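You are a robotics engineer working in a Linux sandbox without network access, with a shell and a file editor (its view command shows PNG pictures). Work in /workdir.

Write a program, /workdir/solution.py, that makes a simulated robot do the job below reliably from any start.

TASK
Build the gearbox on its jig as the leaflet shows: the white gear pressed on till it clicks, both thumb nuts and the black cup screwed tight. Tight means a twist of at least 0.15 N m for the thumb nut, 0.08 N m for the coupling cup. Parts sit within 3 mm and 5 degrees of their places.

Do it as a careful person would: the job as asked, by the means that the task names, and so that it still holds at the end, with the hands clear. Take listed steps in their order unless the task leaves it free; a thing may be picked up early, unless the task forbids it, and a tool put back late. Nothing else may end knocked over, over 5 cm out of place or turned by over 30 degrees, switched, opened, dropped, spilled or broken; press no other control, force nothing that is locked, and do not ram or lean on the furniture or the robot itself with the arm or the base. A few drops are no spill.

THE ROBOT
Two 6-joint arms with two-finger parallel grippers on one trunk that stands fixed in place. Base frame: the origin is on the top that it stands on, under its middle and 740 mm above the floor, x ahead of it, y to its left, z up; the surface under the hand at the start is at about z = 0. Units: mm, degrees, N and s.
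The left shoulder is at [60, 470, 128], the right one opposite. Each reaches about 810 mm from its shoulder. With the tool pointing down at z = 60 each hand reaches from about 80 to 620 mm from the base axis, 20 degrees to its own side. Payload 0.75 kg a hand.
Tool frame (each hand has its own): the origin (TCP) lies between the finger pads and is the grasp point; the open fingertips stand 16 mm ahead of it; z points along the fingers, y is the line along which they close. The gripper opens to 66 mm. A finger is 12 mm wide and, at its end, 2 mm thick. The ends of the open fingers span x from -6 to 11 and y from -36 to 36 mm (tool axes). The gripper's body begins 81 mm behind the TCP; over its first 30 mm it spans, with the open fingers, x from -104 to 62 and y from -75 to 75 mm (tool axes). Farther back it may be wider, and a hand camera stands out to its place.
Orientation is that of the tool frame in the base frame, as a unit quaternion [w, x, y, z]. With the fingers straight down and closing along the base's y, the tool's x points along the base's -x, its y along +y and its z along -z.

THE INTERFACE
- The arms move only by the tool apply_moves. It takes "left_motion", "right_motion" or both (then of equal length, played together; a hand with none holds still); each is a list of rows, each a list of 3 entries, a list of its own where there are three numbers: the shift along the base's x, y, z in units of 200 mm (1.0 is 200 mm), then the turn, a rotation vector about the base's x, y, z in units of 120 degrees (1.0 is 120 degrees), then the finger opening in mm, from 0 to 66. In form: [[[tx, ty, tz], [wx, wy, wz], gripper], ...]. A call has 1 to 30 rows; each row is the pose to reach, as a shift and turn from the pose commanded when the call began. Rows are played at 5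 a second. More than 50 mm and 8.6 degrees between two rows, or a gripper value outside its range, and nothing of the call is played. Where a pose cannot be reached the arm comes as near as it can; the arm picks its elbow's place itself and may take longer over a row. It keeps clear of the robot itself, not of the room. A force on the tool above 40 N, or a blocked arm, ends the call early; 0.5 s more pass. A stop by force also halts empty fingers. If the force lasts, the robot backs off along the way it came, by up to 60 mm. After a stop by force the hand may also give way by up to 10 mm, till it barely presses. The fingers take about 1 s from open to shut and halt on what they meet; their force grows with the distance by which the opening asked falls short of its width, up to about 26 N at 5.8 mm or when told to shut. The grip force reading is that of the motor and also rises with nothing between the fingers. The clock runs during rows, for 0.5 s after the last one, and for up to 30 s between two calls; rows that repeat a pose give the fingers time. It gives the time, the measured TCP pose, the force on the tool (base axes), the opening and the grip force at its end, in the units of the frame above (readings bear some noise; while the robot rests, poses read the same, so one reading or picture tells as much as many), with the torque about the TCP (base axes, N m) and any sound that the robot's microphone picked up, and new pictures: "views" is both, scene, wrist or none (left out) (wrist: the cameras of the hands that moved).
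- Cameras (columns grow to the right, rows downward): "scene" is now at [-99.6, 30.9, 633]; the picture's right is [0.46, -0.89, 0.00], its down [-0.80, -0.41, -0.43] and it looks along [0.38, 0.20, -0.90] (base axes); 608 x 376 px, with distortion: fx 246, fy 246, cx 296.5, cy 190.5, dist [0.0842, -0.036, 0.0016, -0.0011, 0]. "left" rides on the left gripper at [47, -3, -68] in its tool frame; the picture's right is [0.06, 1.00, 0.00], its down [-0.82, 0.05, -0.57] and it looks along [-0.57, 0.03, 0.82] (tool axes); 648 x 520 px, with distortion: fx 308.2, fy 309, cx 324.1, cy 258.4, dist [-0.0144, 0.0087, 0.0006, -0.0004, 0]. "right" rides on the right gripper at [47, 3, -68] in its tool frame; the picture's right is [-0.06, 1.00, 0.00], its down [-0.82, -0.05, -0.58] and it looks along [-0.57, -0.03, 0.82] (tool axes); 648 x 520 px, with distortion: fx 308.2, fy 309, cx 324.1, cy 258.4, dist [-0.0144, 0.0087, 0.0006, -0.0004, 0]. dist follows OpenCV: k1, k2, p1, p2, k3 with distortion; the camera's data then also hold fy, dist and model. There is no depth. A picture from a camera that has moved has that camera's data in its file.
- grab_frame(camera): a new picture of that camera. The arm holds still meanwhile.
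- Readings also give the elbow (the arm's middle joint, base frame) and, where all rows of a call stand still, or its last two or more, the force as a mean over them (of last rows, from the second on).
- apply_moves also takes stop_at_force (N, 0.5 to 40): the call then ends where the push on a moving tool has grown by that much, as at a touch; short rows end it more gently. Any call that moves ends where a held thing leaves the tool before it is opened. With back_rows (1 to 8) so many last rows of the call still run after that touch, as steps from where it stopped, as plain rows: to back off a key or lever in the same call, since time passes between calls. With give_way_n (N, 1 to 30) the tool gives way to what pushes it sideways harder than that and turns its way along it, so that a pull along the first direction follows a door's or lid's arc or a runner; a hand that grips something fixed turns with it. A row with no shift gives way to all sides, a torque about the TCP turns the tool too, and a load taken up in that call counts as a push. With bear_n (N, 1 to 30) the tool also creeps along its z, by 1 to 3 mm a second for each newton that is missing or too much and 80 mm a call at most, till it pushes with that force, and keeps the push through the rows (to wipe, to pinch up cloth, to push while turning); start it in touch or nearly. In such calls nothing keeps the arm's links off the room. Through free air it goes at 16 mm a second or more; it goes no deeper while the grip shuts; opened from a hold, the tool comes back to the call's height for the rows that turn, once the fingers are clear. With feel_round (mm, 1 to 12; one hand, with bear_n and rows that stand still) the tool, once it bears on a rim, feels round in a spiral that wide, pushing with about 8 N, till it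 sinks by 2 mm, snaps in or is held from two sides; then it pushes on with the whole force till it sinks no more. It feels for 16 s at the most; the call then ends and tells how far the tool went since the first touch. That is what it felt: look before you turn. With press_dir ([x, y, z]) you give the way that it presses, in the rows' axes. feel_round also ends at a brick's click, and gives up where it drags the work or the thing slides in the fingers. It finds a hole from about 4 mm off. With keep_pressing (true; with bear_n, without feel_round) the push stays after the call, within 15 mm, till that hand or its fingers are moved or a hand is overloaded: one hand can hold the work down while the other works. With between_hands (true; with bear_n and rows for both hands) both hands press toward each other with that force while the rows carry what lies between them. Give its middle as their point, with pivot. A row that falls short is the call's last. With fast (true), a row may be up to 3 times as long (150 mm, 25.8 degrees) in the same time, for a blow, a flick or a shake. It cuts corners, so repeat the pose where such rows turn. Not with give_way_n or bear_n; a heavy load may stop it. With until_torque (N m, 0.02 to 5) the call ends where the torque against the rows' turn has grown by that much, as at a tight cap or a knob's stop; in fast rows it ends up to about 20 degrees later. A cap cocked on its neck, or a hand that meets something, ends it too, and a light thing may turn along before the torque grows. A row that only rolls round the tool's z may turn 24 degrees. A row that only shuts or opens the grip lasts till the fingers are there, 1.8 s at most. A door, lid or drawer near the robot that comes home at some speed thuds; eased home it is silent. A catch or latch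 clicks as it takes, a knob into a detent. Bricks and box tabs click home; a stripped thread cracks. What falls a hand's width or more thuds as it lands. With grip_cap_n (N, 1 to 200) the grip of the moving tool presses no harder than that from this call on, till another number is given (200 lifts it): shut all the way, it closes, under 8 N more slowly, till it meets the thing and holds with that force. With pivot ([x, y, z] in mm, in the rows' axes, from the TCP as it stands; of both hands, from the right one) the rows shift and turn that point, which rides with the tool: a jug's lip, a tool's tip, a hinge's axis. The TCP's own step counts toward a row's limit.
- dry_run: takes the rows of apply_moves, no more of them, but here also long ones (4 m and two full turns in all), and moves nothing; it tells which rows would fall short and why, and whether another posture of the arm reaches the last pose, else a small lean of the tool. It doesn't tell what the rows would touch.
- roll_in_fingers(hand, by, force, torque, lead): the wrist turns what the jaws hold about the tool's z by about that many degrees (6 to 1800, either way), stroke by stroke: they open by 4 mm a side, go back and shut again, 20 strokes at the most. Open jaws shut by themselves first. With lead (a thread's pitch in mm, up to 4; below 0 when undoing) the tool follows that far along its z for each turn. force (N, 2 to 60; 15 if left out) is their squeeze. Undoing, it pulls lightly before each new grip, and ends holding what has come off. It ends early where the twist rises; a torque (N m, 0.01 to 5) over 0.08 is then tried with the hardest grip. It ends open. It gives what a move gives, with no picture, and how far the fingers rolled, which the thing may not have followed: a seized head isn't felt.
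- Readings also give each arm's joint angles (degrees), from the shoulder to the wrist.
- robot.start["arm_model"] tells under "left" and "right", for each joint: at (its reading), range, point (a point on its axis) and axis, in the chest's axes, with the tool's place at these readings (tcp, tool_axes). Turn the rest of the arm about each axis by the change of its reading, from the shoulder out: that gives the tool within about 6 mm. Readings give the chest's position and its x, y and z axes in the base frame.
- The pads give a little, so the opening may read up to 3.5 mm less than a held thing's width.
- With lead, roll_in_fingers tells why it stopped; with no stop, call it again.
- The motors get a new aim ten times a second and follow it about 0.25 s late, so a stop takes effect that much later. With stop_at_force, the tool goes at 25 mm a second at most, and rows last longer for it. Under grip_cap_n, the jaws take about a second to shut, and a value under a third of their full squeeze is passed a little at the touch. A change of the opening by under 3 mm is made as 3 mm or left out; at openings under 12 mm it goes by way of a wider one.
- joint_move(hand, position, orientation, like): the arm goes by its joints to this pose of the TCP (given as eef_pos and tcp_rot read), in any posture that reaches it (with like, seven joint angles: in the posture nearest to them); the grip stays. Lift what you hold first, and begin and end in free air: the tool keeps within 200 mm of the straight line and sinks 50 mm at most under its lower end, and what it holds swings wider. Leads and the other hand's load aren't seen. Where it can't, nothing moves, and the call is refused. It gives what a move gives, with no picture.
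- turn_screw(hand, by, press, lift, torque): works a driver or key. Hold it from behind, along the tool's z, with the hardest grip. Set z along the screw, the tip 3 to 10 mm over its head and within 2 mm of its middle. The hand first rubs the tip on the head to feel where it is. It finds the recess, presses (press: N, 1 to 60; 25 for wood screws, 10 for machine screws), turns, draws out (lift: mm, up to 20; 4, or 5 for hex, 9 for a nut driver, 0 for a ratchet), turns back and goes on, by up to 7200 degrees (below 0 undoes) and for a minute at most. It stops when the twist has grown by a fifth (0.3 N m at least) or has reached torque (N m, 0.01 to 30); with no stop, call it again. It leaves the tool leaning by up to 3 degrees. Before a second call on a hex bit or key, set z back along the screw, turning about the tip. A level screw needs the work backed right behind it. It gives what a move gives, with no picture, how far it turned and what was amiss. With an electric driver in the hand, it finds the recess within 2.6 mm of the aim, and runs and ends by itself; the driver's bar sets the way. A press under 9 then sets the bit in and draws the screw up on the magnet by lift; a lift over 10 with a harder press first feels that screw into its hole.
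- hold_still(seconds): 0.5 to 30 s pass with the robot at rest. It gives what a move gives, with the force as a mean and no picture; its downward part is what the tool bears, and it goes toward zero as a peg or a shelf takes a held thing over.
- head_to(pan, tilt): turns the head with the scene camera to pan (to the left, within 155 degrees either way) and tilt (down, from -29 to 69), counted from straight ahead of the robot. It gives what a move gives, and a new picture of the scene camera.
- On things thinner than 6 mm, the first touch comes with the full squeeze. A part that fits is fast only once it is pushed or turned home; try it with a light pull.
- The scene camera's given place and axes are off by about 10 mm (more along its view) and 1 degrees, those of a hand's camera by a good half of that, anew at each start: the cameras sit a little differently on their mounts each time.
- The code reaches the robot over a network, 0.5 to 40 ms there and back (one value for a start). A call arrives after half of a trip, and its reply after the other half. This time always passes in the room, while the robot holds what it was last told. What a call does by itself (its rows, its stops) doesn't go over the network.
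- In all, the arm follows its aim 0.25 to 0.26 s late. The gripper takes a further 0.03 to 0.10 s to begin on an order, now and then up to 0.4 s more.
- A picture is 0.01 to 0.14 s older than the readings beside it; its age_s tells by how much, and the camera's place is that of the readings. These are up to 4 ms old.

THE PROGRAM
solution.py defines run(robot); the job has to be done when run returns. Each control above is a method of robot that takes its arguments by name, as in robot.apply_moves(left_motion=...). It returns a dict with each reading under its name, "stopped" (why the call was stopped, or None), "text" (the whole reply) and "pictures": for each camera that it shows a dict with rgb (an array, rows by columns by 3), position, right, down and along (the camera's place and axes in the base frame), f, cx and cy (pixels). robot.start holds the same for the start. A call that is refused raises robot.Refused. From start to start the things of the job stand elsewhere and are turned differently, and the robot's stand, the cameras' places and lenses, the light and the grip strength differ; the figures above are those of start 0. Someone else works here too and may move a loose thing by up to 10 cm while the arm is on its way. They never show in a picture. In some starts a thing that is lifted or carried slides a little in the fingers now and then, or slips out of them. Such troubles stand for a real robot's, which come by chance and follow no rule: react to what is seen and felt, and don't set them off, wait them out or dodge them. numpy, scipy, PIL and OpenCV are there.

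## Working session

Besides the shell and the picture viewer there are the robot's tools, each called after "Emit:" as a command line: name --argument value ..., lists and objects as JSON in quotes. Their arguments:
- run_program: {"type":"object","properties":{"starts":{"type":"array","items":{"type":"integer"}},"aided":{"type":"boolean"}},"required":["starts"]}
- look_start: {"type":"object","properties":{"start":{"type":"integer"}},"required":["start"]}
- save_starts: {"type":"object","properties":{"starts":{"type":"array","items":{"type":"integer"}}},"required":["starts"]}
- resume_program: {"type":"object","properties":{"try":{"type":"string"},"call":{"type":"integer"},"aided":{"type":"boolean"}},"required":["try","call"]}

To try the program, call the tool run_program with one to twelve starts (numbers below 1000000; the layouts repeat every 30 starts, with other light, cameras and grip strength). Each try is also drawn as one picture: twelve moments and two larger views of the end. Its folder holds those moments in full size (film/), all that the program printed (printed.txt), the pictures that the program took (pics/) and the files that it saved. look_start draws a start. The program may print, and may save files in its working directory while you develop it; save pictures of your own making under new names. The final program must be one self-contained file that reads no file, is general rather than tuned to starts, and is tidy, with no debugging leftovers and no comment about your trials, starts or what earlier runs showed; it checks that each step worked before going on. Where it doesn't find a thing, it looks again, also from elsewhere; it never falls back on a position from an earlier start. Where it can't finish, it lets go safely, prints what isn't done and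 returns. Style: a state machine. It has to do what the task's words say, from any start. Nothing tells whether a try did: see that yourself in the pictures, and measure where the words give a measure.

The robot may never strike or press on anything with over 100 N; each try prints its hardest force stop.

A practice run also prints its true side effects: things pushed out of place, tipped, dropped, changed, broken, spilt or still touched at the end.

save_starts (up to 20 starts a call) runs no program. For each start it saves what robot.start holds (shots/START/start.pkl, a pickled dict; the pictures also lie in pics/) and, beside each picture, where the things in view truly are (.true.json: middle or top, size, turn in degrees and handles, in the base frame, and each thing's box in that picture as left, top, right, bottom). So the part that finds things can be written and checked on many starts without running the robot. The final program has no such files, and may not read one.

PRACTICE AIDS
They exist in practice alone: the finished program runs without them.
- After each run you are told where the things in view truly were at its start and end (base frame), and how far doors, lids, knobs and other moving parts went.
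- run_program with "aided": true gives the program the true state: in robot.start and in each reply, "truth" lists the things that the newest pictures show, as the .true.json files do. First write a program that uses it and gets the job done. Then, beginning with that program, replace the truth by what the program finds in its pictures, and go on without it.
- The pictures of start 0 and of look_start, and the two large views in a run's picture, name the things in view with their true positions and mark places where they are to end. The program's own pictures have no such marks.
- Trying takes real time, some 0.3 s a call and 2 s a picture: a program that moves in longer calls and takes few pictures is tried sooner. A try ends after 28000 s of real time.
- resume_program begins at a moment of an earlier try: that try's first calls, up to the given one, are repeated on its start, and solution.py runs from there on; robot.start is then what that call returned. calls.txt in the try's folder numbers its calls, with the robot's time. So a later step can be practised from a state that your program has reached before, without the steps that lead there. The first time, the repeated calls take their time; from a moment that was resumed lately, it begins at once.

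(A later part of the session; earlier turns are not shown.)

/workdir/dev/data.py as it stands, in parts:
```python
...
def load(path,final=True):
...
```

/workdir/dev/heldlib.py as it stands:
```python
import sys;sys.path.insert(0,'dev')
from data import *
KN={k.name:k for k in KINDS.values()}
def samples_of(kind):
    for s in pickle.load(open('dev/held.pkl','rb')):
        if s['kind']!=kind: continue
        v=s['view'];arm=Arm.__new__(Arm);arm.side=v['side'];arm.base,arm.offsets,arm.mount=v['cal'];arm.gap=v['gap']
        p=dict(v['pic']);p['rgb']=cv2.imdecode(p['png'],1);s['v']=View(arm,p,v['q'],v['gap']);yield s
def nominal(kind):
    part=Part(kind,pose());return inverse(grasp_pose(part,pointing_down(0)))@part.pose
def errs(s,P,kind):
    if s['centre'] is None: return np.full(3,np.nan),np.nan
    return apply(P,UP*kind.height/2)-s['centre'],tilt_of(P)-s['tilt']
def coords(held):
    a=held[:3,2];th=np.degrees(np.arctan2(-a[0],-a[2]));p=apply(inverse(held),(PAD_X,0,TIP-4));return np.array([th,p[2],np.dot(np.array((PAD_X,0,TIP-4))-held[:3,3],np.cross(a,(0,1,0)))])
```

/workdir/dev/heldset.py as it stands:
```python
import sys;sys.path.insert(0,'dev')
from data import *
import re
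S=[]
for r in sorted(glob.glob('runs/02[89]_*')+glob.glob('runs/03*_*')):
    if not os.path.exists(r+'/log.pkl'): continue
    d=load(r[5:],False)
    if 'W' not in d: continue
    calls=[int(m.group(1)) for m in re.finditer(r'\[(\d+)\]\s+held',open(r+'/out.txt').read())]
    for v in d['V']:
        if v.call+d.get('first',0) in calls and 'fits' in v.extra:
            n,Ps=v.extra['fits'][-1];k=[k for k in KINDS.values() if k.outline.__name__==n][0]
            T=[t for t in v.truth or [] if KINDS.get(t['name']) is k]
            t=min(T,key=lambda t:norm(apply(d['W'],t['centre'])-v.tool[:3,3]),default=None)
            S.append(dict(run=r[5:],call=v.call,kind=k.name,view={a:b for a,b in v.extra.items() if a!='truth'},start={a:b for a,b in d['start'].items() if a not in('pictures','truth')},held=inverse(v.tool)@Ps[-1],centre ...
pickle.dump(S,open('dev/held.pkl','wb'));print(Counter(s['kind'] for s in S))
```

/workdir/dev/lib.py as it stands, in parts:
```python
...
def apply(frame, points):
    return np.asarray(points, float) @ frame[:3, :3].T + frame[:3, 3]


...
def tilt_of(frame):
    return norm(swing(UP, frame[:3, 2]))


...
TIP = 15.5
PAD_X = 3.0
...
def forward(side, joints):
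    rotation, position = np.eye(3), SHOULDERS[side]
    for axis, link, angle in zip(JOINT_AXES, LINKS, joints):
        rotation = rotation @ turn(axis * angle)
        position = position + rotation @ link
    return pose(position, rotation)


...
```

Emit:
run_program --starts '[1,3,4,6,11,12,15,16,17,18,28,23]' --aided true

```text
start 1: the program ran to its end; ended at 1404 s after 659 calls; force stops 0; side effects: none; picture: runs/032_start1/film.png
truly, at the start (base frame, mm): sealed bearing middle [218.0, 228.0, 4.0], turned -95.0 degrees; sealed bearing middle [474.0, 297.0, 4.0], turned 112.0 degrees; sealed bearing middle [273.0, 405.0, 4.0], turned -104.0 degrees; sealed bearing middle [183.0, 276.0, 4.0], turned 179.0 degrees; input shaft middle [410.0, 445.0, 43.0], turned -90.0 degrees; geared output shaft middle [213.0, 91.0, 29.0], turned 45.0 degrees; bearing bridge middle [184.0, -112.0, 6.0], turned -149.0 degrees; gear spacer middle [220.0, 183.0, 4.0], turned 132.0 degrees; thumb nut middle [450.0, -86.0, 7.0], turned 72.0 degrees; thumb nut middle [471.0, 206.0, 7.0], turned -124.0 degrees; drive gear middle [310.0, 48.0, 5.0], turned -159.0 degrees; coupling cup middle [425.0, 160.0, 14.0], turned 133.0 degrees; yellow-ringed slick tyre middle [425.0, -306.0, 24.0], turned -90.0 degrees; car leaflet middle [626.0, -470.0, 133.0], turned -90.0 degrees; engine cowl middle [335.0, -310.0, 18.0], turned -90.0 degrees; red-ringed slick tyre middle [425.0, -230.0, 24.0], turned -90.0 degrees
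truly, at the end (base frame, mm): sealed bearing middle [335.0, 242.0, 20.0], turned -82.0 degrees; sealed bearing middle [335.0, 242.0, 58.0], turned -122.0 degrees; sealed bearing middle [334.0, 205.0, 58.0], turned -162.0 degrees; sealed bearing middle [335.0, 205.0, 20.0], turned -168.0 degrees; geared output shaft middle [335.0, 205.0, 42.0], turned -97.0 degrees; bearing bridge middle [334.0, 221.0, 52.0], turned -90.0 degrees; thumb nut middle [335.0, 160.0, 60.0], turned 38.0 degrees; thumb nut middle [335.0, 282.0, 60.0], turned -68.0 degrees; drive gear middle [335.0, 242.0, 75.0], turned -154.0 degrees; coupling cup middle [335.0, 242.0, 94.0], turned 103.0 degrees; engine cowl middle [335.0, -310.0, 18.0], turned -90.0 degrees; yellow-ringed slick tyre middle [425.0, -306.0, 24.0], turned -90.0 degrees; shim tin middle [125.0, 677.0, 9.0], turned -82.0 degrees; front aerofoil middle [239.0, -265.0, 8.0], turned -90.0 degrees; car leaflet middle [626.0, -470.0, 133.0], turned -90.0 degrees; spares box right back ear middle [241.0, 757.0, 2.0], turned to 0.0 degrees (shut 90.0, open 0.0)
truly, parts that move: spares box right lid wing turns from 90 (shut) to 0 (open) degrees: 0 at the start, 0 to 0 on the way, 0 at the end; spares box right back ear turns from 90 (shut) to 0 (open) degrees: 0 at the start, 0 to 0 on the way, 0 at the end; spares box right side turns from 90 (shut) to 0 (open) degrees: 0 at the start, 0 to 0 on the way, 0 at the end
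output shaft: the part isn't where it was
The gearbox is built.

start 3: the program ran to its end; ended at 1330 s after 637 calls; force stops 0; side effects: none; picture: runs/032_start3/film.png
truly, at the start (base frame, mm): sealed bearing middle [414.0, 330.0, 4.0], turned -3.0 degrees; sealed bearing middle [198.0, 168.0, 4.0], turned 65.0 degrees; sealed bearing middle [455.0, 158.0, 4.0], turned -102.0 degrees; sealed bearing middle [235.0, 417.0, 4.0], turned -131.0 degrees; input shaft middle [410.0, 495.0, 43.0], turned -90.0 degrees; geared output shaft middle [325.0, 428.0, 29.0], turned 163.0 degrees; bearing bridge middle [361.0, 37.0, 6.0], turned -179.0 degrees; gear spacer middle [173.0, 300.0, 4.0], turned -122.0 degrees; thumb nut middle [445.0, 258.0, 7.0], turned -16.0 degrees; thumb nut middle [184.0, 85.0, 7.0], turned 152.0 degrees; drive gear middle [234.0, 312.0, 5.0], turned -71.0 degrees; coupling cup middle [520.0, -46.0, 14.0], turned 12.0 degrees; car leaflet middle [626.0, -420.0, 133.0], turned -90.0 degrees; yellow-ringed slick tyre middle [425.0, -256.0, 24.0], turned -90.0 degrees; engine cowl middle [335.0, -260.0, 18.0], turned -90.0 degrees; gearbox leaflet middle [589.0, 301.0, 133.0], turned -92.0 degrees
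truly, at the end (base frame, mm): sealed bearing middle [335.0, 292.0, 20.0], turned -23.0 degrees; sealed bearing middle [335.0, 255.0, 20.0], turned 66.0 degrees; sealed bearing middle [335.0, 292.0, 58.0], turned -46.0 degrees; sealed bearing middle [335.0, 255.0, 58.0], turned 169.0 degrees; geared output shaft middle [335.0, 254.0, 42.0], turned 136.0 degrees; bearing bridge middle [334.0, 271.0, 52.0], turned -90.0 degrees; thumb nut middle [335.0, 210.0, 60.0], turned -61.0 degrees; thumb nut middle [335.0, 332.0, 60.0], turned 133.0 degrees; drive gear middle [335.0, 292.0, 75.0], turned -88.0 degrees; coupling cup middle [335.0, 292.0, 94.0], turned 36.0 degrees; engine cowl middle [335.0, -260.0, 18.0], turned -90.0 degrees; yellow-ringed slick tyre middle [425.0, -256.0, 24.0], turned -90.0 degrees; car leaflet middle [626.0, -420.0, 133.0], turned -90.0 degrees; shim tin middle [125.0, 727.0, 9.0], turned -82.0 degrees; spares box right back ear middle [241.0, 807.0, 2.0], turned to 0.0 degrees (shut 90.0, open 0.0); front aerofoil middle [239.0, -215.0, 8.0], turned -90.0 degrees
truly, parts that move: spares box right lid wing turns from 90 (shut) to 0 (open) degrees: 0 at the start, 0 to 0 on the way, 0 at the end; spares box right back ear turns from 90 (shut) to 0 (open) degrees: 0 at the start, 0 to 0 on the way, 0 at the end
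The gearbox is built.

start 4: the program ran to its end; ended at 1527 s after 726 calls; force stops 0; side effects: none; picture: runs/032_start4/film.png
truly, at the start (base frame, mm): sealed bearing middle [241.0, 106.0, 4.0], turned 170.0 degrees; sealed bearing middle [260.0, 342.0, 4.0], turned -130.0 degrees; sealed bearing middle [487.0, 361.0, 4.0], turned -84.0 degrees; sealed bearing middle [428.0, 199.0, 4.0], turned 6.0 degrees; input shaft middle [410.0, 445.0, 43.0], turned -90.0 degrees; geared output shaft middle [120.0, 256.0, 29.0], turned -123.0 degrees; bearing bridge middle [455.0, -80.0, 6.0], turned 168.0 degrees; gear spacer middle [471.0, 154.0, 4.0], turned -17.0 degrees; thumb nut middle [459.0, 252.0, 7.0], turned 104.0 degrees; thumb nut middle [396.0, 11.0, 7.0], turned -68.0 degrees; drive gear middle [372.0, 80.0, 5.0], turned -52.0 degrees; coupling cup middle [295.0, -26.0, 14.0], turned 46.0 degrees; left side pod middle [321.0, -225.0, 12.0], turned -90.0 degrees; red-ringed slick tyre middle [425.0, -230.0, 24.0], turned -90.0 degrees; front aerofoil middle [239.0, -265.0, 8.0], turned -90.0 degrees; engine cowl middle [335.0, -310.0, 18.0], turned -90.0 degrees
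truly, at the end (base frame, mm): sealed bearing middle [335.0, 205.0, 20.0], turned 171.0 degrees; sealed bearing middle [335.0, 242.0, 20.0], turned -151.0 degrees; sealed bearing middle [335.0, 242.0, 58.0], turned 62.0 degrees; sealed bearing middle [335.0, 205.0, 58.0], turned -25.0 degrees; geared output shaft middle [335.0, 205.0, 42.0], turned -116.0 degrees; bearing bridge middle [335.0, 221.0, 52.0], turned -90.0 degrees; thumb nut middle [335.0, 160.0, 60.0], turned -70.0 degrees; thumb nut middle [335.0, 282.0, 60.0], turned -99.0 degrees; drive gear middle [335.0, 242.0, 75.0], turned -78.0 degrees; coupling cup middle [335.0, 242.0, 94.0], turned -24.0 degrees; engine cowl middle [335.0, -310.0, 18.0], turned -90.0 degrees; yellow-ringed slick tyre middle [425.0, -306.0, 24.0], turned -90.0 degrees; car leaflet middle [626.0, -470.0, 133.0], turned -90.0 degrees; shim tin middle [125.0, 677.0, 9.0], turned -82.0 degrees; spares box right back ear middle [241.0, 757.0, 2.0], turned to 0.0 degrees (shut 90.0, open 0.0); spares box right lid wing middle [332.0, 767.0, 2.0], turned to 0.0 degrees (shut 90.0, open 0.0)
truly, parts that move: spares box right lid wing turns from 90 (shut) to 0 (open) degrees: 0 at the start, 0 to 0 on the way, 0 at the end; spares box right back ear turns from 90 (shut) to 0 (open) degrees: 0 at the start, 0 to 0 on the way, 0 at the end; spares box right side turns from 90 (shut) to 0 (open) degrees: 0 at the start, 0 to 0 on the way, 0 at the end
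The gearbox is built.

start 6: the program ran to its end; ended at 1436 s after 667 calls; force stops 0; side effects: none; picture: runs/032_start6/film.png
truly, at the start (base frame, mm): sealed bearing middle [257.0, 164.0, 4.0], turned 86.0 degrees; sealed bearing middle [205.0, 355.0, 4.0], turned 109.0 degrees; sealed bearing middle [283.0, 360.0, 4.0], turned -75.0 degrees; sealed bearing middle [93.0, 275.0, 4.0], turned 152.0 degrees; input shaft middle [410.0, 445.0, 43.0], turned -90.0 degrees; geared output shaft middle [464.0, 360.0, 29.0], turned -8.0 degrees; bearing bridge middle [421.0, 46.0, 6.0], turned 24.0 degrees; gear spacer middle [291.0, 1.0, 4.0], turned 29.0 degrees; thumb nut middle [452.0, 207.0, 7.0], turned -36.0 degrees; thumb nut middle [431.0, -113.0, 7.0], turned 169.0 degrees; drive gear middle [209.0, 242.0, 5.0], turned -45.0 degrees; coupling cup middle [196.0, 118.0, 14.0], turned 105.0 degrees; yellow-ringed slick tyre middle [425.0, -306.0, 24.0], turned -90.0 degrees; car leaflet middle [626.0, -470.0, 133.0], turned -90.0 degrees; engine cowl middle [335.0, -310.0, 18.0], turned -90.0 degrees; red-ringed slick tyre middle [425.0, -230.0, 24.0], turned -90.0 degrees
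truly, at the end (base frame, mm): sealed bearing middle [335.0, 242.0, 58.0], turned 97.0 degrees; sealed bearing middle [335.0, 242.0, 20.0], turned 112.0 degrees; sealed bearing middle [335.0, 205.0, 58.0], turned -105.0 degrees; sealed bearing middle [335.0, 205.0, 20.0], turned -170.0 degrees; geared output shaft middle [335.0, 205.0, 42.0], turned -9.0 degrees; bearing bridge middle [335.0, 221.0, 52.0], turned -90.0 degrees; thumb nut middle [335.0, 282.0, 60.0], turned -47.0 degrees; thumb nut middle [335.0, 160.0, 60.0], turned -176.0 degrees; drive gear middle [335.0, 243.0, 75.0], turned -44.0 degrees; coupling cup middle [335.0, 243.0, 94.0], turned 125.0 degrees; engine cowl middle [335.0, -310.0, 18.0], turned -90.0 degrees; yellow-ringed slick tyre middle [425.0, -306.0, 24.0], turned -90.0 degrees; car leaflet middle [626.0, -470.0, 133.0], turned -90.0 degrees; shim tin middle [125.0, 677.0, 9.0], turned -82.0 degrees; front aerofoil middle [239.0, -265.0, 8.0], turned -90.0 degrees; spares box right back ear middle [241.0, 757.0, 2.0], turned to 0.0 degrees (shut 90.0, open 0.0)
truly, parts that move: spares box right lid wing turns from 90 (shut) to 0 (open) degrees: 0 at the start, 0 to 0 on the way, 0 at the end; spares box right back ear turns from 90 (shut) to 0 (open) degrees: 0 at the start, 0 to 0 on the way, 0 at the end; spares box right side turns from 90 (shut) to 0 (open) degrees: 0 at the start, 0 to 0 on the way, 0 at the end
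lower output bearing: the part isn't where it was
input shaft: the part doesn't go down
The gearbox is built.

start 11: the program ran to its end; ended at 1245 s after 623 calls; force stops 0; side effects: none; picture: runs/032_start11/film.png
truly, at the start (base frame, mm): sealed bearing middle [154.0, 96.0, 4.0], turned 161.0 degrees; sealed bearing middle [562.0, 493.0, 4.0], turned 40.0 degrees; sealed bearing middle [312.0, 366.0, 4.0], turned 95.0 degrees; sealed bearing middle [202.0, 376.0, 4.0], turned 148.0 degrees; input shaft middle [410.0, 445.0, 43.0], turned -90.0 degrees; geared output shaft middle [414.0, 81.0, 29.0], turned 113.0 degrees; bearing bridge middle [220.0, 256.0, 6.0], turned 86.0 degrees; gear spacer middle [283.0, 66.0, 4.0], turned -177.0 degrees; thumb nut middle [385.0, -62.0, 7.0], turned -14.0 degrees; thumb nut middle [416.0, 201.0, 7.0], turned -11.0 degrees; drive gear middle [427.0, 294.0, 5.0], turned 24.0 degrees; coupling cup middle [192.0, 49.0, 14.0], turned -166.0 degrees; yellow-ringed slick tyre middle [425.0, -306.0, 24.0], turned -90.0 degrees; car leaflet middle [626.0, -470.0, 133.0], turned -90.0 degrees; engine cowl middle [335.0, -310.0, 18.0], turned -90.0 degrees; red-ringed slick tyre middle [425.0, -230.0, 24.0], turned -90.0 degrees
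truly, at the end (base frame, mm): sealed bearing middle [322.0, 478.0, 4.0], turned -111.0 degrees; sealed bearing middle [334.0, 205.0, 58.0], turned 77.0 degrees; sealed bearing middle [335.0, 242.0, 20.0], turned 124.0 degrees; input shaft middle [335.0, 242.0, 51.0], turned -172.0 degrees; geared output shaft middle [335.0, 205.0, 42.0], turned 54.0 degrees; bearing bridge middle [334.0, 221.0, 52.0], turned -90.0 degrees; gear spacer middle [283.0, 66.0, 4.0], turned -177.0 degrees; thumb nut middle [335.0, 160.0, 60.0], turned -14.0 degrees; thumb nut middle [335.0, 282.0, 60.0], turned -71.0 degrees; drive gear middle [427.0, 294.0, 5.0], turned 24.0 degrees; coupling cup middle [192.0, 49.0, 14.0], turned -166.0 degrees; engine cowl middle [335.0, -310.0, 18.0], turned -90.0 degrees; yellow-ringed slick tyre middle [425.0, -306.0, 24.0], turned -90.0 degrees; shim tin middle [125.0, 677.0, 9.0], turned -82.0 degrees; car leaflet middle [626.0, -470.0, 133.0], turned -90.0 degrees; spares box right back ear middle [241.0, 757.0, 2.0], turned to 0.0 degrees (shut 90.0, open 0.0)
truly, parts that move: spares box right lid wing turns from 90 (shut) to 0 (open) degrees: 0 at the start, 0 to 0 on the way, 0 at the end; spares box right back ear turns from 90 (shut) to 0 (open) degrees: 0 at the start, 0 to 0 on the way, 0 at the end; spares box right side turns from 90 (shut) to 0 (open) degrees: 0 at the start, 0 to 0 on the way, 0 at the end
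Not done: upper input bearing, spacer, white gear, black cup

start 12: the program ran to its end; ended at 1592 s after 727 calls; force stops 0; side effects: none; picture: runs/032_start12/film.png
truly, at the start (base frame, mm): sealed bearing middle [445.0, 234.0, 4.0], turned -159.0 degrees; sealed bearing middle [352.0, 516.0, 4.0], turned 41.0 degrees; sealed bearing middle [429.0, 122.0, 4.0], turned -115.0 degrees; sealed bearing middle [158.0, 182.0, 4.0], turned -110.0 degrees; input shaft middle [410.0, 445.0, 43.0], turned -90.0 degrees; geared output shaft middle [303.0, 389.0, 29.0], turned -134.0 degrees; bearing bridge middle [392.0, 17.0, 6.0], turned 147.0 degrees; gear spacer middle [495.0, 284.0, 4.0], turned -131.0 degrees; thumb nut middle [132.0, 47.0, 7.0], turned -1.0 degrees; thumb nut middle [223.0, 49.0, 7.0], turned 133.0 degrees; drive gear middle [238.0, -103.0, 5.0], turned 178.0 degrees; coupling cup middle [289.0, 42.0, 14.0], turned -128.0 degrees; yellow-ringed slick tyre middle [425.0, -306.0, 24.0], turned -90.0 degrees; car leaflet middle [626.0, -470.0, 133.0], turned -90.0 degrees; engine cowl middle [335.0, -310.0, 18.0], turned -90.0 degrees; red-ringed slick tyre middle [425.0, -230.0, 24.0], turned -90.0 degrees
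truly, at the end (base frame, mm): sealed bearing middle [335.0, 205.0, 58.0], turned -159.0 degrees; sealed bearing middle [335.0, 205.0, 20.0], turned -7.0 degrees; sealed bearing middle [335.0, 242.0, 58.0], turned 1.0 degrees; sealed bearing middle [335.0, 242.0, 20.0], turned -91.0 degrees; geared output shaft middle [335.0, 205.0, 42.0], turned 173.0 degrees; bearing bridge middle [335.0, 221.0, 52.0], turned -90.0 degrees; thumb nut middle [335.0, 160.0, 60.0], turned 1.0 degrees; thumb nut middle [335.0, 282.0, 60.0], turned 117.0 degrees; drive gear middle [335.0, 242.0, 75.0], turned -175.0 degrees; coupling cup middle [335.0, 242.0, 94.0], turned -121.0 degrees; engine cowl middle [335.0, -310.0, 18.0], turned -90.0 degrees; yellow-ringed slick tyre middle [425.0, -306.0, 24.0], turned -90.0 degrees; car leaflet middle [626.0, -470.0, 133.0], turned -90.0 degrees; shim tin middle [125.0, 677.0, 9.0], turned -82.0 degrees; spares box right back ear middle [241.0, 757.0, 2.0], turned to 0.0 degrees (shut 90.0, open 0.0); spares box right lid wing middle [332.0, 767.0, 2.0], turned to 0.0 degrees (shut 90.0, open 0.0)
truly, parts that move: spares box right lid wing turns from 90 (shut) to 0 (open) degrees: 0 at the start, 0 to 0 on the way, 0 at the end; spares box right back ear turns from 90 (shut) to 0 (open) degrees: 0 at the start, 0 to 0 on the way, 0 at the end; spares box right side turns from 90 (shut) to 0 (open) degrees: 0 at the start, 0 to 0 on the way, 0 at the end
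lower input bearing: the part isn't where it was
input shaft: the shaft has swung in the fingers
input shaft: the part doesn't go down
input shaft: the part doesn't go down
The gearbox is built.

start 15: the program ran to its end; ended at 1604 s after 768 calls; force stops 0; side effects: none; picture: runs/032_start15/film.png
truly, at the start (base frame, mm): sealed bearing middle [341.0, 486.0, 4.0], turned 118.0 degrees; sealed bearing middle [227.0, 137.0, 4.0], turned 15.0 degrees; sealed bearing middle [473.0, 307.0, 4.0], turned -20.0 degrees; sealed bearing middle [265.0, 237.0, 4.0], turned 108.0 degrees; input shaft middle [410.0, 445.0, 43.0], turned -90.0 degrees; geared output shaft middle [352.0, 366.0, 26.0], turned 35.0 degrees; bearing bridge middle [355.0, -74.0, 6.0], turned -126.0 degrees; thumb nut middle [127.0, 154.0, 7.0], turned -73.0 degrees; thumb nut middle [179.0, 289.0, 7.0], turned -159.0 degrees; drive gear middle [220.0, 39.0, 5.0], turned 162.0 degrees; coupling cup middle [366.0, 70.0, 14.0], turned 4.0 degrees; yellow-ringed slick tyre middle [425.0, -306.0, 24.0], turned -90.0 degrees; car leaflet middle [626.0, -470.0, 133.0], turned -90.0 degrees; engine cowl middle [335.0, -310.0, 18.0], turned -90.0 degrees; red-ringed slick tyre middle [425.0, -230.0, 24.0], turned -90.0 degrees; left side pod middle [321.0, -225.0, 12.0], turned -90.0 degrees
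truly, at the end (base frame, mm): sealed bearing middle [335.0, 205.0, 20.0], turned 60.0 degrees; sealed bearing middle [335.0, 242.0, 20.0], turned 19.0 degrees; sealed bearing middle [335.0, 242.0, 58.0], turned 136.0 degrees; sealed bearing middle [335.0, 205.0, 58.0], turned 50.0 degrees; geared output shaft middle [335.0, 205.0, 42.0], turned -45.0 degrees; bearing bridge middle [335.0, 221.0, 52.0], turned -90.0 degrees; thumb nut middle [335.0, 160.0, 60.0], turned -88.0 degrees; thumb nut middle [335.0, 282.0, 60.0], turned 168.0 degrees; drive gear middle [335.0, 242.0, 75.0], turned 172.0 degrees; coupling cup middle [335.0, 242.0, 94.0], turned -2.0 degrees; engine cowl middle [335.0, -310.0, 18.0], turned -90.0 degrees; yellow-ringed slick tyre middle [425.0, -306.0, 24.0], turned -90.0 degrees; car leaflet middle [626.0, -470.0, 133.0], turned -90.0 degrees; shim tin middle [125.0, 677.0, 9.0], turned -82.0 degrees; spares box right back ear middle [241.0, 757.0, 2.0], turned to 0.0 degrees (shut 90.0, open 0.0); spares box right lid wing middle [332.0, 767.0, 2.0], turned to 0.0 degrees (shut 90.0, open 0.0)
truly, parts that move: spares box right lid wing turns from 90 (shut) to 0 (open) degrees: 0 at the start, 0 to 0 on the way, 0 at the end; spares box right back ear turns from 90 (shut) to 0 (open) degrees: 0 at the start, 0 to 0 on the way, 0 at the end; spares box right side turns from 90 (shut) to 0 (open) degrees: 0 at the start, 0 to 0 on the way, 0 at the end
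bridge: the fingers don't get down beside the part
upper input bearing: the part doesn't go down
The gearbox is built.

start 16: the program ran to its end; ended at 1739 s after 789 calls; force stops 0; side effects: none; picture: runs/032_start16/film.png
truly, at the start (base frame, mm): sealed bearing middle [480.0, 441.0, 4.0], turned 57.0 degrees; sealed bearing middle [48.0, 302.0, 4.0], turned 72.0 degrees; sealed bearing middle [422.0, 313.0, 4.0], turned 59.0 degrees; sealed bearing middle [178.0, 197.0, 4.0], turned -10.0 degrees; input shaft middle [410.0, 445.0, 43.0], turned -90.0 degrees; geared output shaft middle [257.0, 277.0, 29.0], turned -86.0 degrees; bearing bridge middle [432.0, -107.0, 6.0], turned 87.0 degrees; gear spacer middle [163.0, -17.0, 4.0], turned -74.0 degrees; thumb nut middle [431.0, 42.0, 7.0], turned -148.0 degrees; thumb nut middle [235.0, 178.0, 7.0], turned 6.0 degrees; drive gear middle [220.0, 43.0, 5.0], turned -85.0 degrees; coupling cup middle [499.0, -88.0, 14.0], turned 106.0 degrees; yellow-ringed slick tyre middle [425.0, -306.0, 24.0], turned -90.0 degrees; car leaflet middle [626.0, -470.0, 133.0], turned -90.0 degrees; engine cowl middle [335.0, -310.0, 18.0], turned -90.0 degrees; red-ringed slick tyre middle [425.0, -230.0, 24.0], turned -90.0 degrees
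truly, at the end (base frame, mm): sealed bearing middle [335.0, 242.0, 58.0], turned 177.0 degrees; sealed bearing middle [335.0, 242.0, 20.0], turned 111.0 degrees; sealed bearing middle [335.0, 205.0, 58.0], turned 56.0 degrees; input shaft middle [335.0, 242.0, 51.0], turned -170.0 degrees; geared output shaft middle [334.0, 205.0, 42.0], turned -144.0 degrees; bearing bridge middle [335.0, 221.0, 52.0], turned -90.0 degrees; gear spacer middle [163.0, -17.0, 4.0], turned -74.0 degrees; thumb nut middle [335.0, 160.0, 60.0], turned 148.0 degrees; thumb nut middle [335.0, 282.0, 60.0], turned -26.0 degrees; drive gear middle [220.0, 43.0, 5.0], turned -85.0 degrees; coupling cup middle [499.0, -88.0, 14.0], turned 106.0 degrees; engine cowl middle [335.0, -310.0, 18.0], turned -90.0 degrees; yellow-ringed slick tyre middle [425.0, -306.0, 24.0], turned -90.0 degrees; shim tin middle [125.0, 677.0, 9.0], turned -82.0 degrees; spares box right back ear middle [241.0, 757.0, 2.0], turned to 0.0 degrees (shut 90.0, open 0.0); car leaflet middle [626.0, -470.0, 133.0], turned -90.0 degrees
truly, parts that move: spares box right lid wing turns from 90 (shut) to 0 (open) degrees: 0 at the start, 0 to 0 on the way, 0 at the end; spares box right back ear turns from 90 (shut) to 0 (open) degrees: 0 at the start, 0 to 0 on the way, 0 at the end; spares box right side turns from 90 (shut) to 0 (open) degrees: 0 at the start, 0 to 0 on the way, 0 at the end
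first thumb nut: the part doesn't go down
second thumb nut: the part doesn't go down
spacer: the fingers don't get down beside the part
spacer: the fingers don't get down beside the part
spacer: the fingers don't get down beside the part
spacer: the fingers don't get down beside the part
spacer: the fingers don't get down beside the part
spacer: the fingers don't get down beside the part
spacer: the fingers don't get down beside the part
spacer: the fingers don't get down beside the part
spacer: the fingers don't get down beside the part
spacer: the fingers don't get down beside the part
spacer: the fingers don't get down beside the part
spacer: the fingers don't get down beside the part
Not done: spacer, white gear, black cup

start 17: the program ran to its end; ended at 1380 s after 666 calls; force stops 0; side effects: none; picture: runs/032_start17/film.png
truly, at the start (base frame, mm): sealed bearing middle [232.0, 206.0, 4.0], turned 123.0 degrees; sealed bearing middle [153.0, 307.0, 4.0], turned 36.0 degrees; sealed bearing middle [224.0, 509.0, 4.0], turned 49.0 degrees; sealed bearing middle [152.0, 254.0, 4.0], turned 162.0 degrees; input shaft middle [410.0, 445.0, 43.0], turned -90.0 degrees; geared output shaft middle [441.0, 121.0, 29.0], turned -17.0 degrees; bearing bridge middle [354.0, -34.0, 6.0], turned 125.0 degrees; gear spacer middle [153.0, 179.0, 4.0], turned 78.0 degrees; thumb nut middle [207.0, 272.0, 7.0], turned -73.0 degrees; thumb nut middle [431.0, 299.0, 7.0], turned 78.0 degrees; drive gear middle [219.0, 41.0, 5.0], turned -126.0 degrees; coupling cup middle [364.0, 68.0, 14.0], turned 35.0 degrees; yellow-ringed slick tyre middle [425.0, -306.0, 24.0], turned -90.0 degrees; car leaflet middle [626.0, -470.0, 133.0], turned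 -90.0 degrees; engine cowl middle [335.0, -310.0, 18.0], turned -90.0 degrees; red-ringed slick tyre middle [425.0, -230.0, 24.0], turned -90.0 degrees
truly, at the end (base frame, mm): sealed bearing middle [335.0, 205.0, 58.0], turned 122.0 degrees; sealed bearing middle [335.0, 242.0, 20.0], turned 30.0 degrees; sealed bearing middle [335.0, 242.0, 58.0], turned -5.0 degrees; sealed bearing middle [335.0, 205.0, 20.0], turned 166.0 degrees; geared output shaft middle [335.0, 205.0, 42.0], turned -73.0 degrees; bearing bridge middle [335.0, 221.0, 52.0], turned -90.0 degrees; thumb nut middle [335.0, 282.0, 60.0], turned -118.0 degrees; thumb nut middle [335.0, 160.0, 60.0], turned 160.0 degrees; drive gear middle [335.0, 242.0, 75.0], turned -126.0 degrees; coupling cup middle [335.0, 242.0, 94.0], turned 31.0 degrees; engine cowl middle [335.0, -310.0, 18.0], turned -90.0 degrees; yellow-ringed slick tyre middle [425.0, -306.0, 24.0], turned -90.0 degrees; shim tin middle [125.0, 677.0, 9.0], turned -82.0 degrees; spares box right back ear middle [241.0, 757.0, 2.0], turned to 0.0 degrees (shut 90.0, open 0.0); spares box right lid wing middle [332.0, 767.0, 2.0], turned to 0.0 degrees (shut 90.0, open 0.0); front aerofoil middle [239.0, -265.0, 8.0], turned -90.0 degrees
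truly, parts that move: spares box right lid wing turns from 90 (shut) to 0 (open) degrees: 0 at the start, 0 to 0 on the way, 0 at the end; spares box right back ear turns from 90 (shut) to 0 (open) degrees: 0 at the start, 0 to 0 on the way, 0 at the end; spares box right side turns from 90 (shut) to 0 (open) degrees: 0 at the start, 0 to 0 on the way, 0 at the end
The gearbox is built.

start 18: the program ran to its end; ended at 1577 s after 751 calls; force stops 0; side effects: none; picture: runs/032_start18/film.png
truly, at the start (base frame, mm): sealed bearing middle [446.0, 309.0, 4.0], turned 6.0 degrees; sealed bearing middle [255.0, 342.0, 4.0], turned 75.0 degrees; sealed bearing middle [181.0, 369.0, 4.0], turned 87.0 degrees; sealed bearing middle [206.0, 468.0, 4.0], turned -120.0 degrees; input shaft middle [410.0, 445.0, 43.0], turned -90.0 degrees; geared output shaft middle [453.0, 62.0, 29.0], turned 122.0 degrees; bearing bridge middle [211.0, 158.0, 6.0], turned 134.0 degrees; gear spacer middle [361.0, -86.0, 4.0], turned 151.0 degrees; thumb nut middle [418.0, -46.0, 7.0], turned -40.0 degrees; thumb nut middle [146.0, -17.0, 7.0], turned 103.0 degrees; drive gear middle [250.0, -48.0, 5.0], turned 142.0 degrees; coupling cup middle [308.0, 29.0, 14.0], turned 28.0 degrees; yellow-ringed slick tyre middle [425.0, -306.0, 24.0], turned -90.0 degrees; car leaflet middle [626.0, -470.0, 133.0], turned -90.0 degrees; engine cowl middle [335.0, -310.0, 18.0], turned -90.0 degrees; red-ringed slick tyre middle [425.0, -230.0, 24.0], turned -90.0 degrees
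truly, at the end (base frame, mm): sealed bearing middle [335.0, 242.0, 58.0], turned 33.0 degrees; sealed bearing middle [335.0, 205.0, 58.0], turned 56.0 degrees; input shaft middle [335.0, 242.0, 51.0], turned -155.0 degrees; geared output shaft middle [335.0, 205.0, 42.0], turned 114.0 degrees; bearing bridge middle [335.0, 221.0, 52.0], turned -90.0 degrees; gear spacer middle [199.0, 22.0, 4.0], turned 166.0 degrees; thumb nut middle [335.0, 160.0, 60.0], turned -39.0 degrees; thumb nut middle [335.0, 282.0, 60.0], turned 90.0 degrees; drive gear middle [250.0, -48.0, 5.0], turned 142.0 degrees; coupling cup middle [308.0, 29.0, 14.0], turned 28.0 degrees; engine cowl middle [335.0, -310.0, 18.0], turned -90.0 degrees; yellow-ringed slick tyre middle [425.0, -306.0, 24.0], turned -90.0 degrees; shim tin middle [125.0, 677.0, 9.0], turned -82.0 degrees; car leaflet middle [626.0, -470.0, 133.0], turned -90.0 degrees; spares box right back ear middle [241.0, 757.0, 2.0], turned to 0.0 degrees (shut 90.0, open 0.0); spares box right lid wing middle [332.0, 767.0, 2.0], turned to 0.0 degrees (shut 90.0, open 0.0)
truly, parts that move: spares box right lid wing turns from 90 (shut) to 0 (open) degrees: 0 at the start, 0 to 0 on the way, 0 at the end; spares box right back ear turns from 90 (shut) to 0 (open) degrees: 0 at the start, 0 to 0 on the way, 0 at the end; spares box right side turns from 90 (shut) to 0 (open) degrees: 0 at the start, 0 to 0 on the way, 0 at the end
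input shaft: the shaft has swung in the fingers
input shaft: the shaft has swung in the fingers
input shaft: the shaft has swung in the fingers
Not done: spacer, white gear, black cup

start 28: the program ran to its end; ended at 1382 s after 649 calls; force stops 0; side effects: none; picture: runs/032_start28/film.png
truly, at the start (base frame, mm): sealed bearing middle [282.0, 471.0, 4.0], turned 166.0 degrees; sealed bearing middle [223.0, 405.0, 4.0], turned 41.0 degrees; sealed bearing middle [322.0, 534.0, 4.0], turned 144.0 degrees; sealed bearing middle [365.0, 78.0, 4.0], turned 102.0 degrees; input shaft middle [410.0, 445.0, 43.0], turned -90.0 degrees; geared output shaft middle [347.0, 368.0, 26.0], turned -18.0 degrees; bearing bridge middle [170.0, 66.0, 6.0], turned 23.0 degrees; gear spacer middle [238.0, 242.0, 4.0], turned 155.0 degrees; thumb nut middle [434.0, 209.0, 7.0], turned -90.0 degrees; thumb nut middle [230.0, -36.0, 7.0], turned 101.0 degrees; drive gear middle [258.0, 181.0, 5.0], turned -154.0 degrees; coupling cup middle [297.0, 58.0, 14.0], turned -109.0 degrees; yellow-ringed slick tyre middle [425.0, -306.0, 24.0], turned -90.0 degrees; car leaflet middle [626.0, -470.0, 133.0], turned -90.0 degrees; engine cowl middle [335.0, -310.0, 18.0], turned -90.0 degrees; red-ringed slick tyre middle [425.0, -230.0, 24.0], turned -90.0 degrees
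truly, at the end (base frame, mm): sealed bearing middle [335.0, 205.0, 20.0], turned 111.0 degrees; sealed bearing middle [335.0, 242.0, 58.0], turned -8.0 degrees; sealed bearing middle [335.0, 205.0, 58.0], turned 84.0 degrees; sealed bearing middle [335.0, 242.0, 20.0], turned 109.0 degrees; geared output shaft middle [335.0, 205.0, 42.0], turned -66.0 degrees; bearing bridge middle [335.0, 221.0, 52.0], turned -90.0 degrees; thumb nut middle [335.0, 160.0, 60.0], turned -137.0 degrees; thumb nut middle [335.0, 282.0, 60.0], turned 69.0 degrees; drive gear middle [335.0, 242.0, 75.0], turned 174.0 degrees; coupling cup middle [335.0, 242.0, 94.0], turned -111.0 degrees; engine cowl middle [335.0, -310.0, 18.0], turned -90.0 degrees; yellow-ringed slick tyre middle [425.0, -306.0, 24.0], turned -90.0 degrees; shim tin middle [125.0, 677.0, 9.0], turned -82.0 degrees; spares box right back ear middle [241.0, 757.0, 2.0], turned to 0.0 degrees (shut 90.0, open 0.0); spares box right lid wing middle [332.0, 767.0, 2.0], turned to 0.0 degrees (shut 90.0, open 0.0); car leaflet middle [626.0, -470.0, 133.0], turned -90.0 degrees
truly, parts that move: spares box right lid wing turns from 90 (shut) to 0 (open) degrees: 0 at the start, 0 to 0 on the way, 0 at the end; spares box right back ear turns from 90 (shut) to 0 (open) degrees: 0 at the start, 0 to 0 on the way, 0 at the end; spares box right side turns from 90 (shut) to 0 (open) degrees: 0 at the start, 0 to 0 on the way, 0 at the end
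The gearbox is built.

start 23: the program ran to its end; ended at 1399 s after 687 calls; force stops 0; side effects: none; picture: runs/032_start23/film.png
truly, at the start (base frame, mm): sealed bearing middle [446.0, 98.0, 4.0], turned 91.0 degrees; sealed bearing middle [306.0, 471.0, 4.0], turned -13.0 degrees; sealed bearing middle [318.0, 424.0, 4.0], turned 6.0 degrees; sealed bearing middle [412.0, 181.0, 4.0], turned -100.0 degrees; input shaft middle [410.0, 495.0, 43.0], turned -90.0 degrees; geared output shaft middle [327.0, 583.0, 29.0], turned 146.0 degrees; bearing bridge middle [185.0, 107.0, 6.0], turned -126.0 degrees; gear spacer middle [449.0, 246.0, 4.0], turned -157.0 degrees; thumb nut middle [407.0, 253.0, 7.0], turned -98.0 degrees; thumb nut middle [407.0, 33.0, 7.0], turned 109.0 degrees; drive gear middle [217.0, 274.0, 5.0], turned -17.0 degrees; coupling cup middle [378.0, 133.0, 14.0], turned -24.0 degrees; car leaflet middle [626.0, -420.0, 133.0], turned -90.0 degrees; yellow-ringed slick tyre middle [425.0, -256.0, 24.0], turned -90.0 degrees; engine cowl middle [335.0, -260.0, 18.0], turned -90.0 degrees; gearbox leaflet middle [611.0, 301.0, 133.0], turned -92.0 degrees
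truly, at the end (base frame, mm): sealed bearing middle [335.0, 255.0, 20.0], turned 98.0 degrees; sealed bearing middle [335.0, 292.0, 58.0], turned -55.0 degrees; sealed bearing middle [334.0, 255.0, 58.0], turned -23.0 degrees; sealed bearing middle [335.0, 292.0, 20.0], turned -96.0 degrees; geared output shaft middle [335.0, 255.0, 42.0], turned 26.0 degrees; bearing bridge middle [335.0, 271.0, 52.0], turned -90.0 degrees; thumb nut middle [335.0, 332.0, 60.0], turned -158.0 degrees; thumb nut middle [335.0, 210.0, 60.0], turned 65.0 degrees; drive gear middle [335.0, 292.0, 75.0], turned -8.0 degrees; coupling cup middle [335.0, 292.0, 94.0], turned -19.0 degrees; engine cowl middle [335.0, -260.0, 18.0], turned -90.0 degrees; yellow-ringed slick tyre middle [425.0, -256.0, 24.0], turned -90.0 degrees; car leaflet middle [626.0, -420.0, 133.0], turned -90.0 degrees; shim tin middle [125.0, 727.0, 9.0], turned -82.0 degrees; spares box right back ear middle [241.0, 807.0, 2.0], turned to 0.0 degrees (shut 90.0, open 0.0); front aerofoil middle [239.0, -215.0, 8.0], turned -90.0 degrees
truly, parts that move: spares box right lid wing turns from 90 (shut) to 0 (open) degrees: 0 at the start, 0 to 0 on the way, 0 at the end; spares box right back ear turns from 90 (shut) to 0 (open) degrees: 0 at the start, 0 to 0 on the way, 0 at the end; spares box right side turns from 90 (shut) to 0 (open) degrees: 0 at the start, 0 to 0 on the way, 0 at the end; spares box lid turns from 90 (shut) to 0 (open) degrees: 0 at the start, 0 to 0 on the way, 0 at the end
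The gearbox is built.
```

```bash
cd /workdir; cp -r src old/src_032; cat > dev/from.sh <<'E'
#!/bin/bash
# from.sh run "start pattern" nlines [grep]
awk -v p="$2" '$0~p{f=1} f' /workdir/runs/$1/out.txt | grep -E "${4:-.}" | head -$3 | sed -E 's/np\.float64//g; s/array//g; s/ +/ /g; s/\[ /[/g; s/\. / /g; s/ \]/]/g; s/-0 /0 /g' | sed -E "s/(bearing|output shaft|input shaft|bridge|thumb nut|spacer|white gear|cup) (\[[0-9 .-]*\])/\2/; s/[(),]//g" | cut -c1-150
E
chmod +x dev/from.sh; dev/from.sh 032_start11 "## pick upper input" 22; echo; dev/from.sh 032_start16 "## pick spacer" 16 '##|plan|close|SETB|!!'; echo; dev/from.sh 032_start18 "## pick spacer" 22
```

```text
[445] ## pick upper input bearing 941.8
[445] plan left [0 506 -110 165 -3 -10 0.] 41.5 [571 471 4.] 0 0.73 | err [4.7 -1.1 -0.1] tilt 0 [0.0 8.0] 
[448] close [[-1.9 -0.6 1.3 -0.1 0.2 0] 1.0] [569 471 5.] 0 1.0 | err [2.8 -1.7 1.3] tilt 0 [0.0 8.0] 
[453] grasp [0.24 0.16 0.68]
[456] held 25.0 [-0.9 0.1 -0.6 0 -5.8] 1.0 [566 470 21.] 7 1.0 | err [1.7 -1.2 1.6] tilt 1 [15.0 23.0] 
[456] ## set_down upper input bearing 963.5
[456] down [-1.04 275.05 -109.56 0 0 16 -0] [335 465 18.44] 0.06
[462] ## pick upper input bearing 977.0
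[462] plan left [-1 272 -110 -15 3 10 -0.] 41.5 [327 465 4.] 0 0.73 | NO TRUTH
[464] close [[-1.1 -0.1 1.1 -0.1 -0.2 -0] 1.0] [326 465 5.] 0 1.0 | err [2 1 1.] tilt 0 [0.0 8.0] 
[469] grasp [-0.26 0.17 0.09]
[472] held 25.0 [-0.9 0.1 -0.1 0.1 -3.1] 1.0 [327 464 25.] 3 1.0 | err [2.4 1.3 0.7] tilt 0 [20.0 28.0] 
[472] ## set_down upper input bearing 994.2
[472] down [-1.04 275.05 -109 0 0 13 -0] [335 465 19.] 0.45
[477] ## pick upper input bearing 1003.1
[477] plan left [-1 275 -110 0 0 10 -0.] 41.5 [329 465 4.] 0 0.73 | err [5.1 2.3 -20.1] tilt 0 [20.0 28.0] 
[479] close [[-0.5 0  1.1 0  -0.2 -0] 1.0] [329 465 5.] 0 1.0 | err [1.5 0.3 1] tilt 0 [0.0 8.0] 
[483] grasp [0.74 -0.28 -0.35]
[486] held 25.0 [-0.6 0.1 -0.2 0 -2.3] 1.0 [328 465 25.] 2 1.0 | err [1.9 1 0.8] tilt 0 [20.0 28.0] 
[486] ## set_down upper input bearing 1017.4
[486] down [-1.04 275.05 -109.64 0 0 13 -0] [335 465 18.36] 0.41
[491] ## pick upper input bearing 1025.7

[511] ## pick spacer 1104.1
[511] plan left [-79 504 -110 -90 0 0 0.] 31.5 [160 -21 4.] 0 0.97 | err [-0.8 0.1 -0.2] tilt 0 [0.0 8.0] 
[513] close [[0.9 -2.2 0.2 0.1 0.1 0] 0.62] [161 -23 4.] 0 1.0 | err [0.1 -2.1 -0] tilt 0 [0.0 8.0] 
[523] SETBACK the fingers don't get down beside the part
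[523] ## recover spacer 1131.2
[525] ## search spacer 1134.0
[533] ## pick spacer 1153.4
[533] plan left [-79 505 -110 -90 0 0 0.] 31.5 [160 -22 4.] 0 1.0 | err [-0.6 -1 0] tilt 0 [0.0 8.0] 
[536] close [[0.4 -0.9 0.2 0.2 0.1 0] 0.61] [160 -23 4.] 0 1.0 | err [-0.2 -1.9 0.2] tilt 0 [0.0 8.0] 
[546] SETBACK the fingers don't get down beside the part
[546] ## recover spacer 1181.9
[548] ## search spacer 1184.6
[556] ## pick spacer 1203.6
[556] plan left [-79 505 -110 -90 0 0 0.] 31.5 [160 -22 4.] 0 1.0 | err [-0.8 -1.3 0] tilt 0 [0.0 8.0] 
[559] close [[0.9 -0.2 0.2 0.2 0.1 -0] 0.63] [160 -23 4.] 0 1.0 | err [0 -1.5 0.2] tilt 0 [0.0 8.0] 
[569] SETBACK the fingers don't get down beside the part

[545] ## pick spacer 1197.5
[546] plan right [52 487 -110 60 0 0 0.] 31.5 [358 -88 4.] 0 1.0 | err [-0.8 -0.6 -0.2] tilt 0 [0.0 8.0] 
[548] close [[0.1 -0.3 0.4 0.1 -0.1 0] 0.96] [358 -88 4.] 0 1.0 | err [-0.7 -0.9 0.2] tilt 0 [0.0 8.0] 
[556] grasp [-0.16 -1.1 -1.51]
[559] held 14.8 [-0.2 0 -0.4 0.1 -4.6] 0.89 [357 -89 22.] 4 1.0 | err [-0.1 -1 0.8] tilt 0 [17.0 25.0] 
[559] ## set_down spacer 1228.3
[559] down [73.9 504.8 -111.22 75 -4.83 1.29 0] [200 15 16.78] 0.13
[565] ## pick spacer 1240.1
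[567] plan left [-73 484 -111 -75 10 3 -0.] 31.5 [199 12 4.] 0 1.0 | err [-158.5 100.2 -17.1] tilt 0 [17.0 25.0] 
[570] close [[1.2 0.9 -0.4 -0.1 -0.1 -0] 0.9] [200 13 4.] 0 1.0 | err [0.7 0.5 -0.5] tilt 0 [0.0 8.0] 
[576] grasp [-0.21 0.09 -0.16]
[579] held 14.8 [-0.1 0 0.1 -0.1 -4.7] 0.75 [199 16 21.] 4 1.0 | err [1.6 0.3 -0.4] tilt 1 [17.0 25.0] 
[579] ## set_down spacer 1271.0
[579] down [-72.9 476.05 -110.36 -75 14.49 3.88 -0] [200 15 17.64] 0.23
[585] ## pick spacer 1281.8
[585] plan left [-73 472 -111 -75 10 3 -0.] 31.5 [198 23 4.] 0 1.0 | err [0 8.2 -17.1] tilt 1 [17.0 25.0] 
[587] close [[0.2 -0.3 -0.3 0  -0.1 0] 0.81] [198 23 4.] 0 1.0 | err [1.1 -0.1 -0.4] tilt 0 [0.0 8.0] 
[591] grasp [0.05 -0.22 -0.56]
[594] held 14.8 [0.3 0 0 -0.1 -5.3] 0.8 [197 25 21.] 5 1.0 | err [1.4 0.2 -0] tilt 1 [17.0 25.0] 
[594] ## set_down spacer 1296.9
[594] down [-72.9 476.05 -110.64 -75 14.49 3.88 -0] [200 15 17.36] 0.45
[601] ## pick spacer 1309.2
```

```bash
cd /workdir && cat > dev/calls.py <<'E'
import sys;sys.path.insert(0,'dev')
from data import *
d=pickle.load(open(f'runs/{sys.argv[1]}/log.pkl','rb'))
for k in range(int(sys.argv[2])-1,int(sys.argv[3])):
    e=d['log'][k-d.get('first',0)];r=e['reply'];s=e['side']
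    print(k+1,s[0],e['cmd'].round(1),(e['q']-e['cmd']).round(1),apply(e['tool'],(PAD_X,0,TIP)).round(1),np.round(r[s+'_wrist_force']),r[s+'_finger_gap'])
E
python dev/calls.py 032_start16 513 524 | tr -s ' '; grep -E " cal " runs/032_start16/out.txt; dev/from.sh 032_start15 "## pick bridge" 5; python dev/heldset.py; cat > dev/t8.py <<'E'
from heldlib import *
S=pickle.load(open('dev/held.pkl','rb'))
for name in KN:
    for tag in('pick','fit'):
        R=[]
        for s in S:
            if s['kind']==name and s['tag'].startswith(tag) and s['tilt'] is not None and s['run']>'032':
                v=s['view'];b,o,m=v['cal'];T=b@forward(v['side'],v['q']+o);R.append((round(tilt_of(T@s['held'])),s['tilt']))
        print(name,tag,len(R),' '.join(f'{a}/{b}' for a,b in R if max(a,b)>2))
E
python dev/t8.py
```

```text
513 l [-78.7 34.4 72.3 2.7 74. 13.7] [-0.2 1. 0.5 -0.3 0.5 -0.5] [154.5 -21.3 29.1] [-3. 15. 0.] 66.0
514 l [-78.4 36.2 73.8 3.1 71. 13.7] [-0.4 0.6 0.4 -0.6 0.4 -0.5] [156.8 -22.4 8.9] [-0. -2. 5.] 31.0
515 l [-78.5 35.7 73.4 2.9 71.2 13.5] [-0.3 1.6 0.3 -0.2 0.5 -0.5] [157.3 -22.7 7. ] [ 0. -6. -3.] 31.0
516 l [-78.5 35.7 73.4 2.9 71.2 13.5] [-0.1 1.1 0.7 0. 0.3 -0. ] [159.7 -22.2 9.4] [ 2. -11. -2.] 31.0
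517 l [-78.5 35.7 73.4 2.9 71.2 13.5] [-0.1 0.8 1. 0. -0.1 -0.1] [160. -22.2 10.6] [ 2. -11. -2.] 31.0
518 l [-78.5 36.5 74.1 2.9 69.8 13.5] [ 0. 0.3 0.7 -0. 0.2 -0.1] [160.8 -23.5 6. ] [ 1. -8. 2.] 31.0
519 l [-78.5 36.5 74.1 2.9 69.8 13.5] [ 0. 0.3 0.8 -0. 0.1 0.1] [160.8 -23.5 6.1] [-2. 8. 2.] 31.0
520 l [-78.5 36.5 74.1 2.9 69.8 13.5] [ 0.1 0.4 0.6 -0.1 0.3 0.2] [160.8 -23.7 6. ] [-1. 8. 5.] 31.0
521 l [-78.5 36.5 74.1 2.9 69.8 13.5] [ 0.1 0.3 0.7 -0.1 0.2 0.2] [160.8 -23.7 6.1] [0. 2. 8.] 31.0
522 l [-78.5 36.5 74.1 2.9 69.8 13.5] [ 0. 0.3 0.8 -0. 0.1 0.1] [160.7 -23.7 6.1] [ 0. 0. 10.] 31.0
523 l [-78.5 36.5 74.1 2.9 69.8 13.5] [ 0.1 0.4 0.6 -0.1 0.3 0.3] [160.7 -23.8 6.1] [-2. 14. 10.] 31.0
524 l [-78.5 36.4 74. 2.8 69.9 13.7] [ 0.4 0.6 0.6 0.1 0.1 -0. ] [164.8 -23.6 6.3] [-1. 10. 9.] 38.8
[33]  cal 8 True 0.24 [ -0.09   0.21  -2.91  -1.96  -2.08   3.35   0.97  -0.39   0.21   0.16   0.07   4.84 -28.11   1.6 ]
[56]  cal 6 True 0.29 [  0.26  -0.29  -3.54  -0.6    1.64   0.48  -0.55   3.37  -0.89  -0.22   0.36  35.97 -14.74  -2.58]
[171] ## pick bridge 383.4
[172] plan right [54 487 -110 54 0 0 0.] 54 [342 -77 4.] 0 0.95 | err [0.1 -0.3 -1.9] tilt 0 [0.0 12.0] 
[174] close [[-0.9 -0.9 0  0.1 -0.1 0.1] 0.77 [1.2 2.1 0  0.1 -0.1 0.1] 0.64] [341 -78 4.] 0 1.0 | err [-0.8 -1.2 -1.9] tilt 0 [0.0 12.0] 
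[184] SETBACK the fingers don't get down beside the part
[184] ## recover bridge 415.3
Counter({'bearing': 255, 'input shaft': 232, 'output shaft': 114, 'thumb nut': 109, 'bridge': 61, 'spacer': 59, 'cup': 43, 'white gear': 39})
bearing pick 63 7/1 3/0 3/0 3/0 3/0 3/0 3/0 3/0 3/0 3/0 3/0 3/0 3/0 3/0 3/0 5/0
bearing fit 48 4/2 1/3
input shaft pick 12 
input shaft fit 83 6/4 7/6 6/9 12/5 5/5 3/3 4/4 5/5 2/3 3/4 4/4 5/5 1/4 2/4 4/5 6/6 6/7 6/7 5/5 5/7 9/7 3/4 7/6 8/8 0/3 6/7 21/22 4/1 3/2 4/3 3/2 4/5 5/4
output shaft pick 12 32/32 33/32 33/32
output shaft fit 36 3/2 5/4 3/3
bridge pick 15 
bridge fit 12 
spacer pick 24 5/0 3/0 4/0 4/0 4/1 5/1 4/0 4/1 4/1 5/0 4/1 4/0 4/1 5/1 3/0 4/0 3/0 17/1 3/0 3/0 4/0
spacer fit 9 6/4 1/3 7/4 6/4 7/4 5/3 4/2 7/4
thumb nut pick 28 3/1 3/1 3/1 7/0 8/0 26/0 3/1 4/1
thumb nut fit 27 6/4 4/3 3/2 3/1 4/2 7/7 9/8 3/2 4/2 5/3
white gear pick 9 
white gear fit 9 
cup pick 10 
cup fit 9 
```

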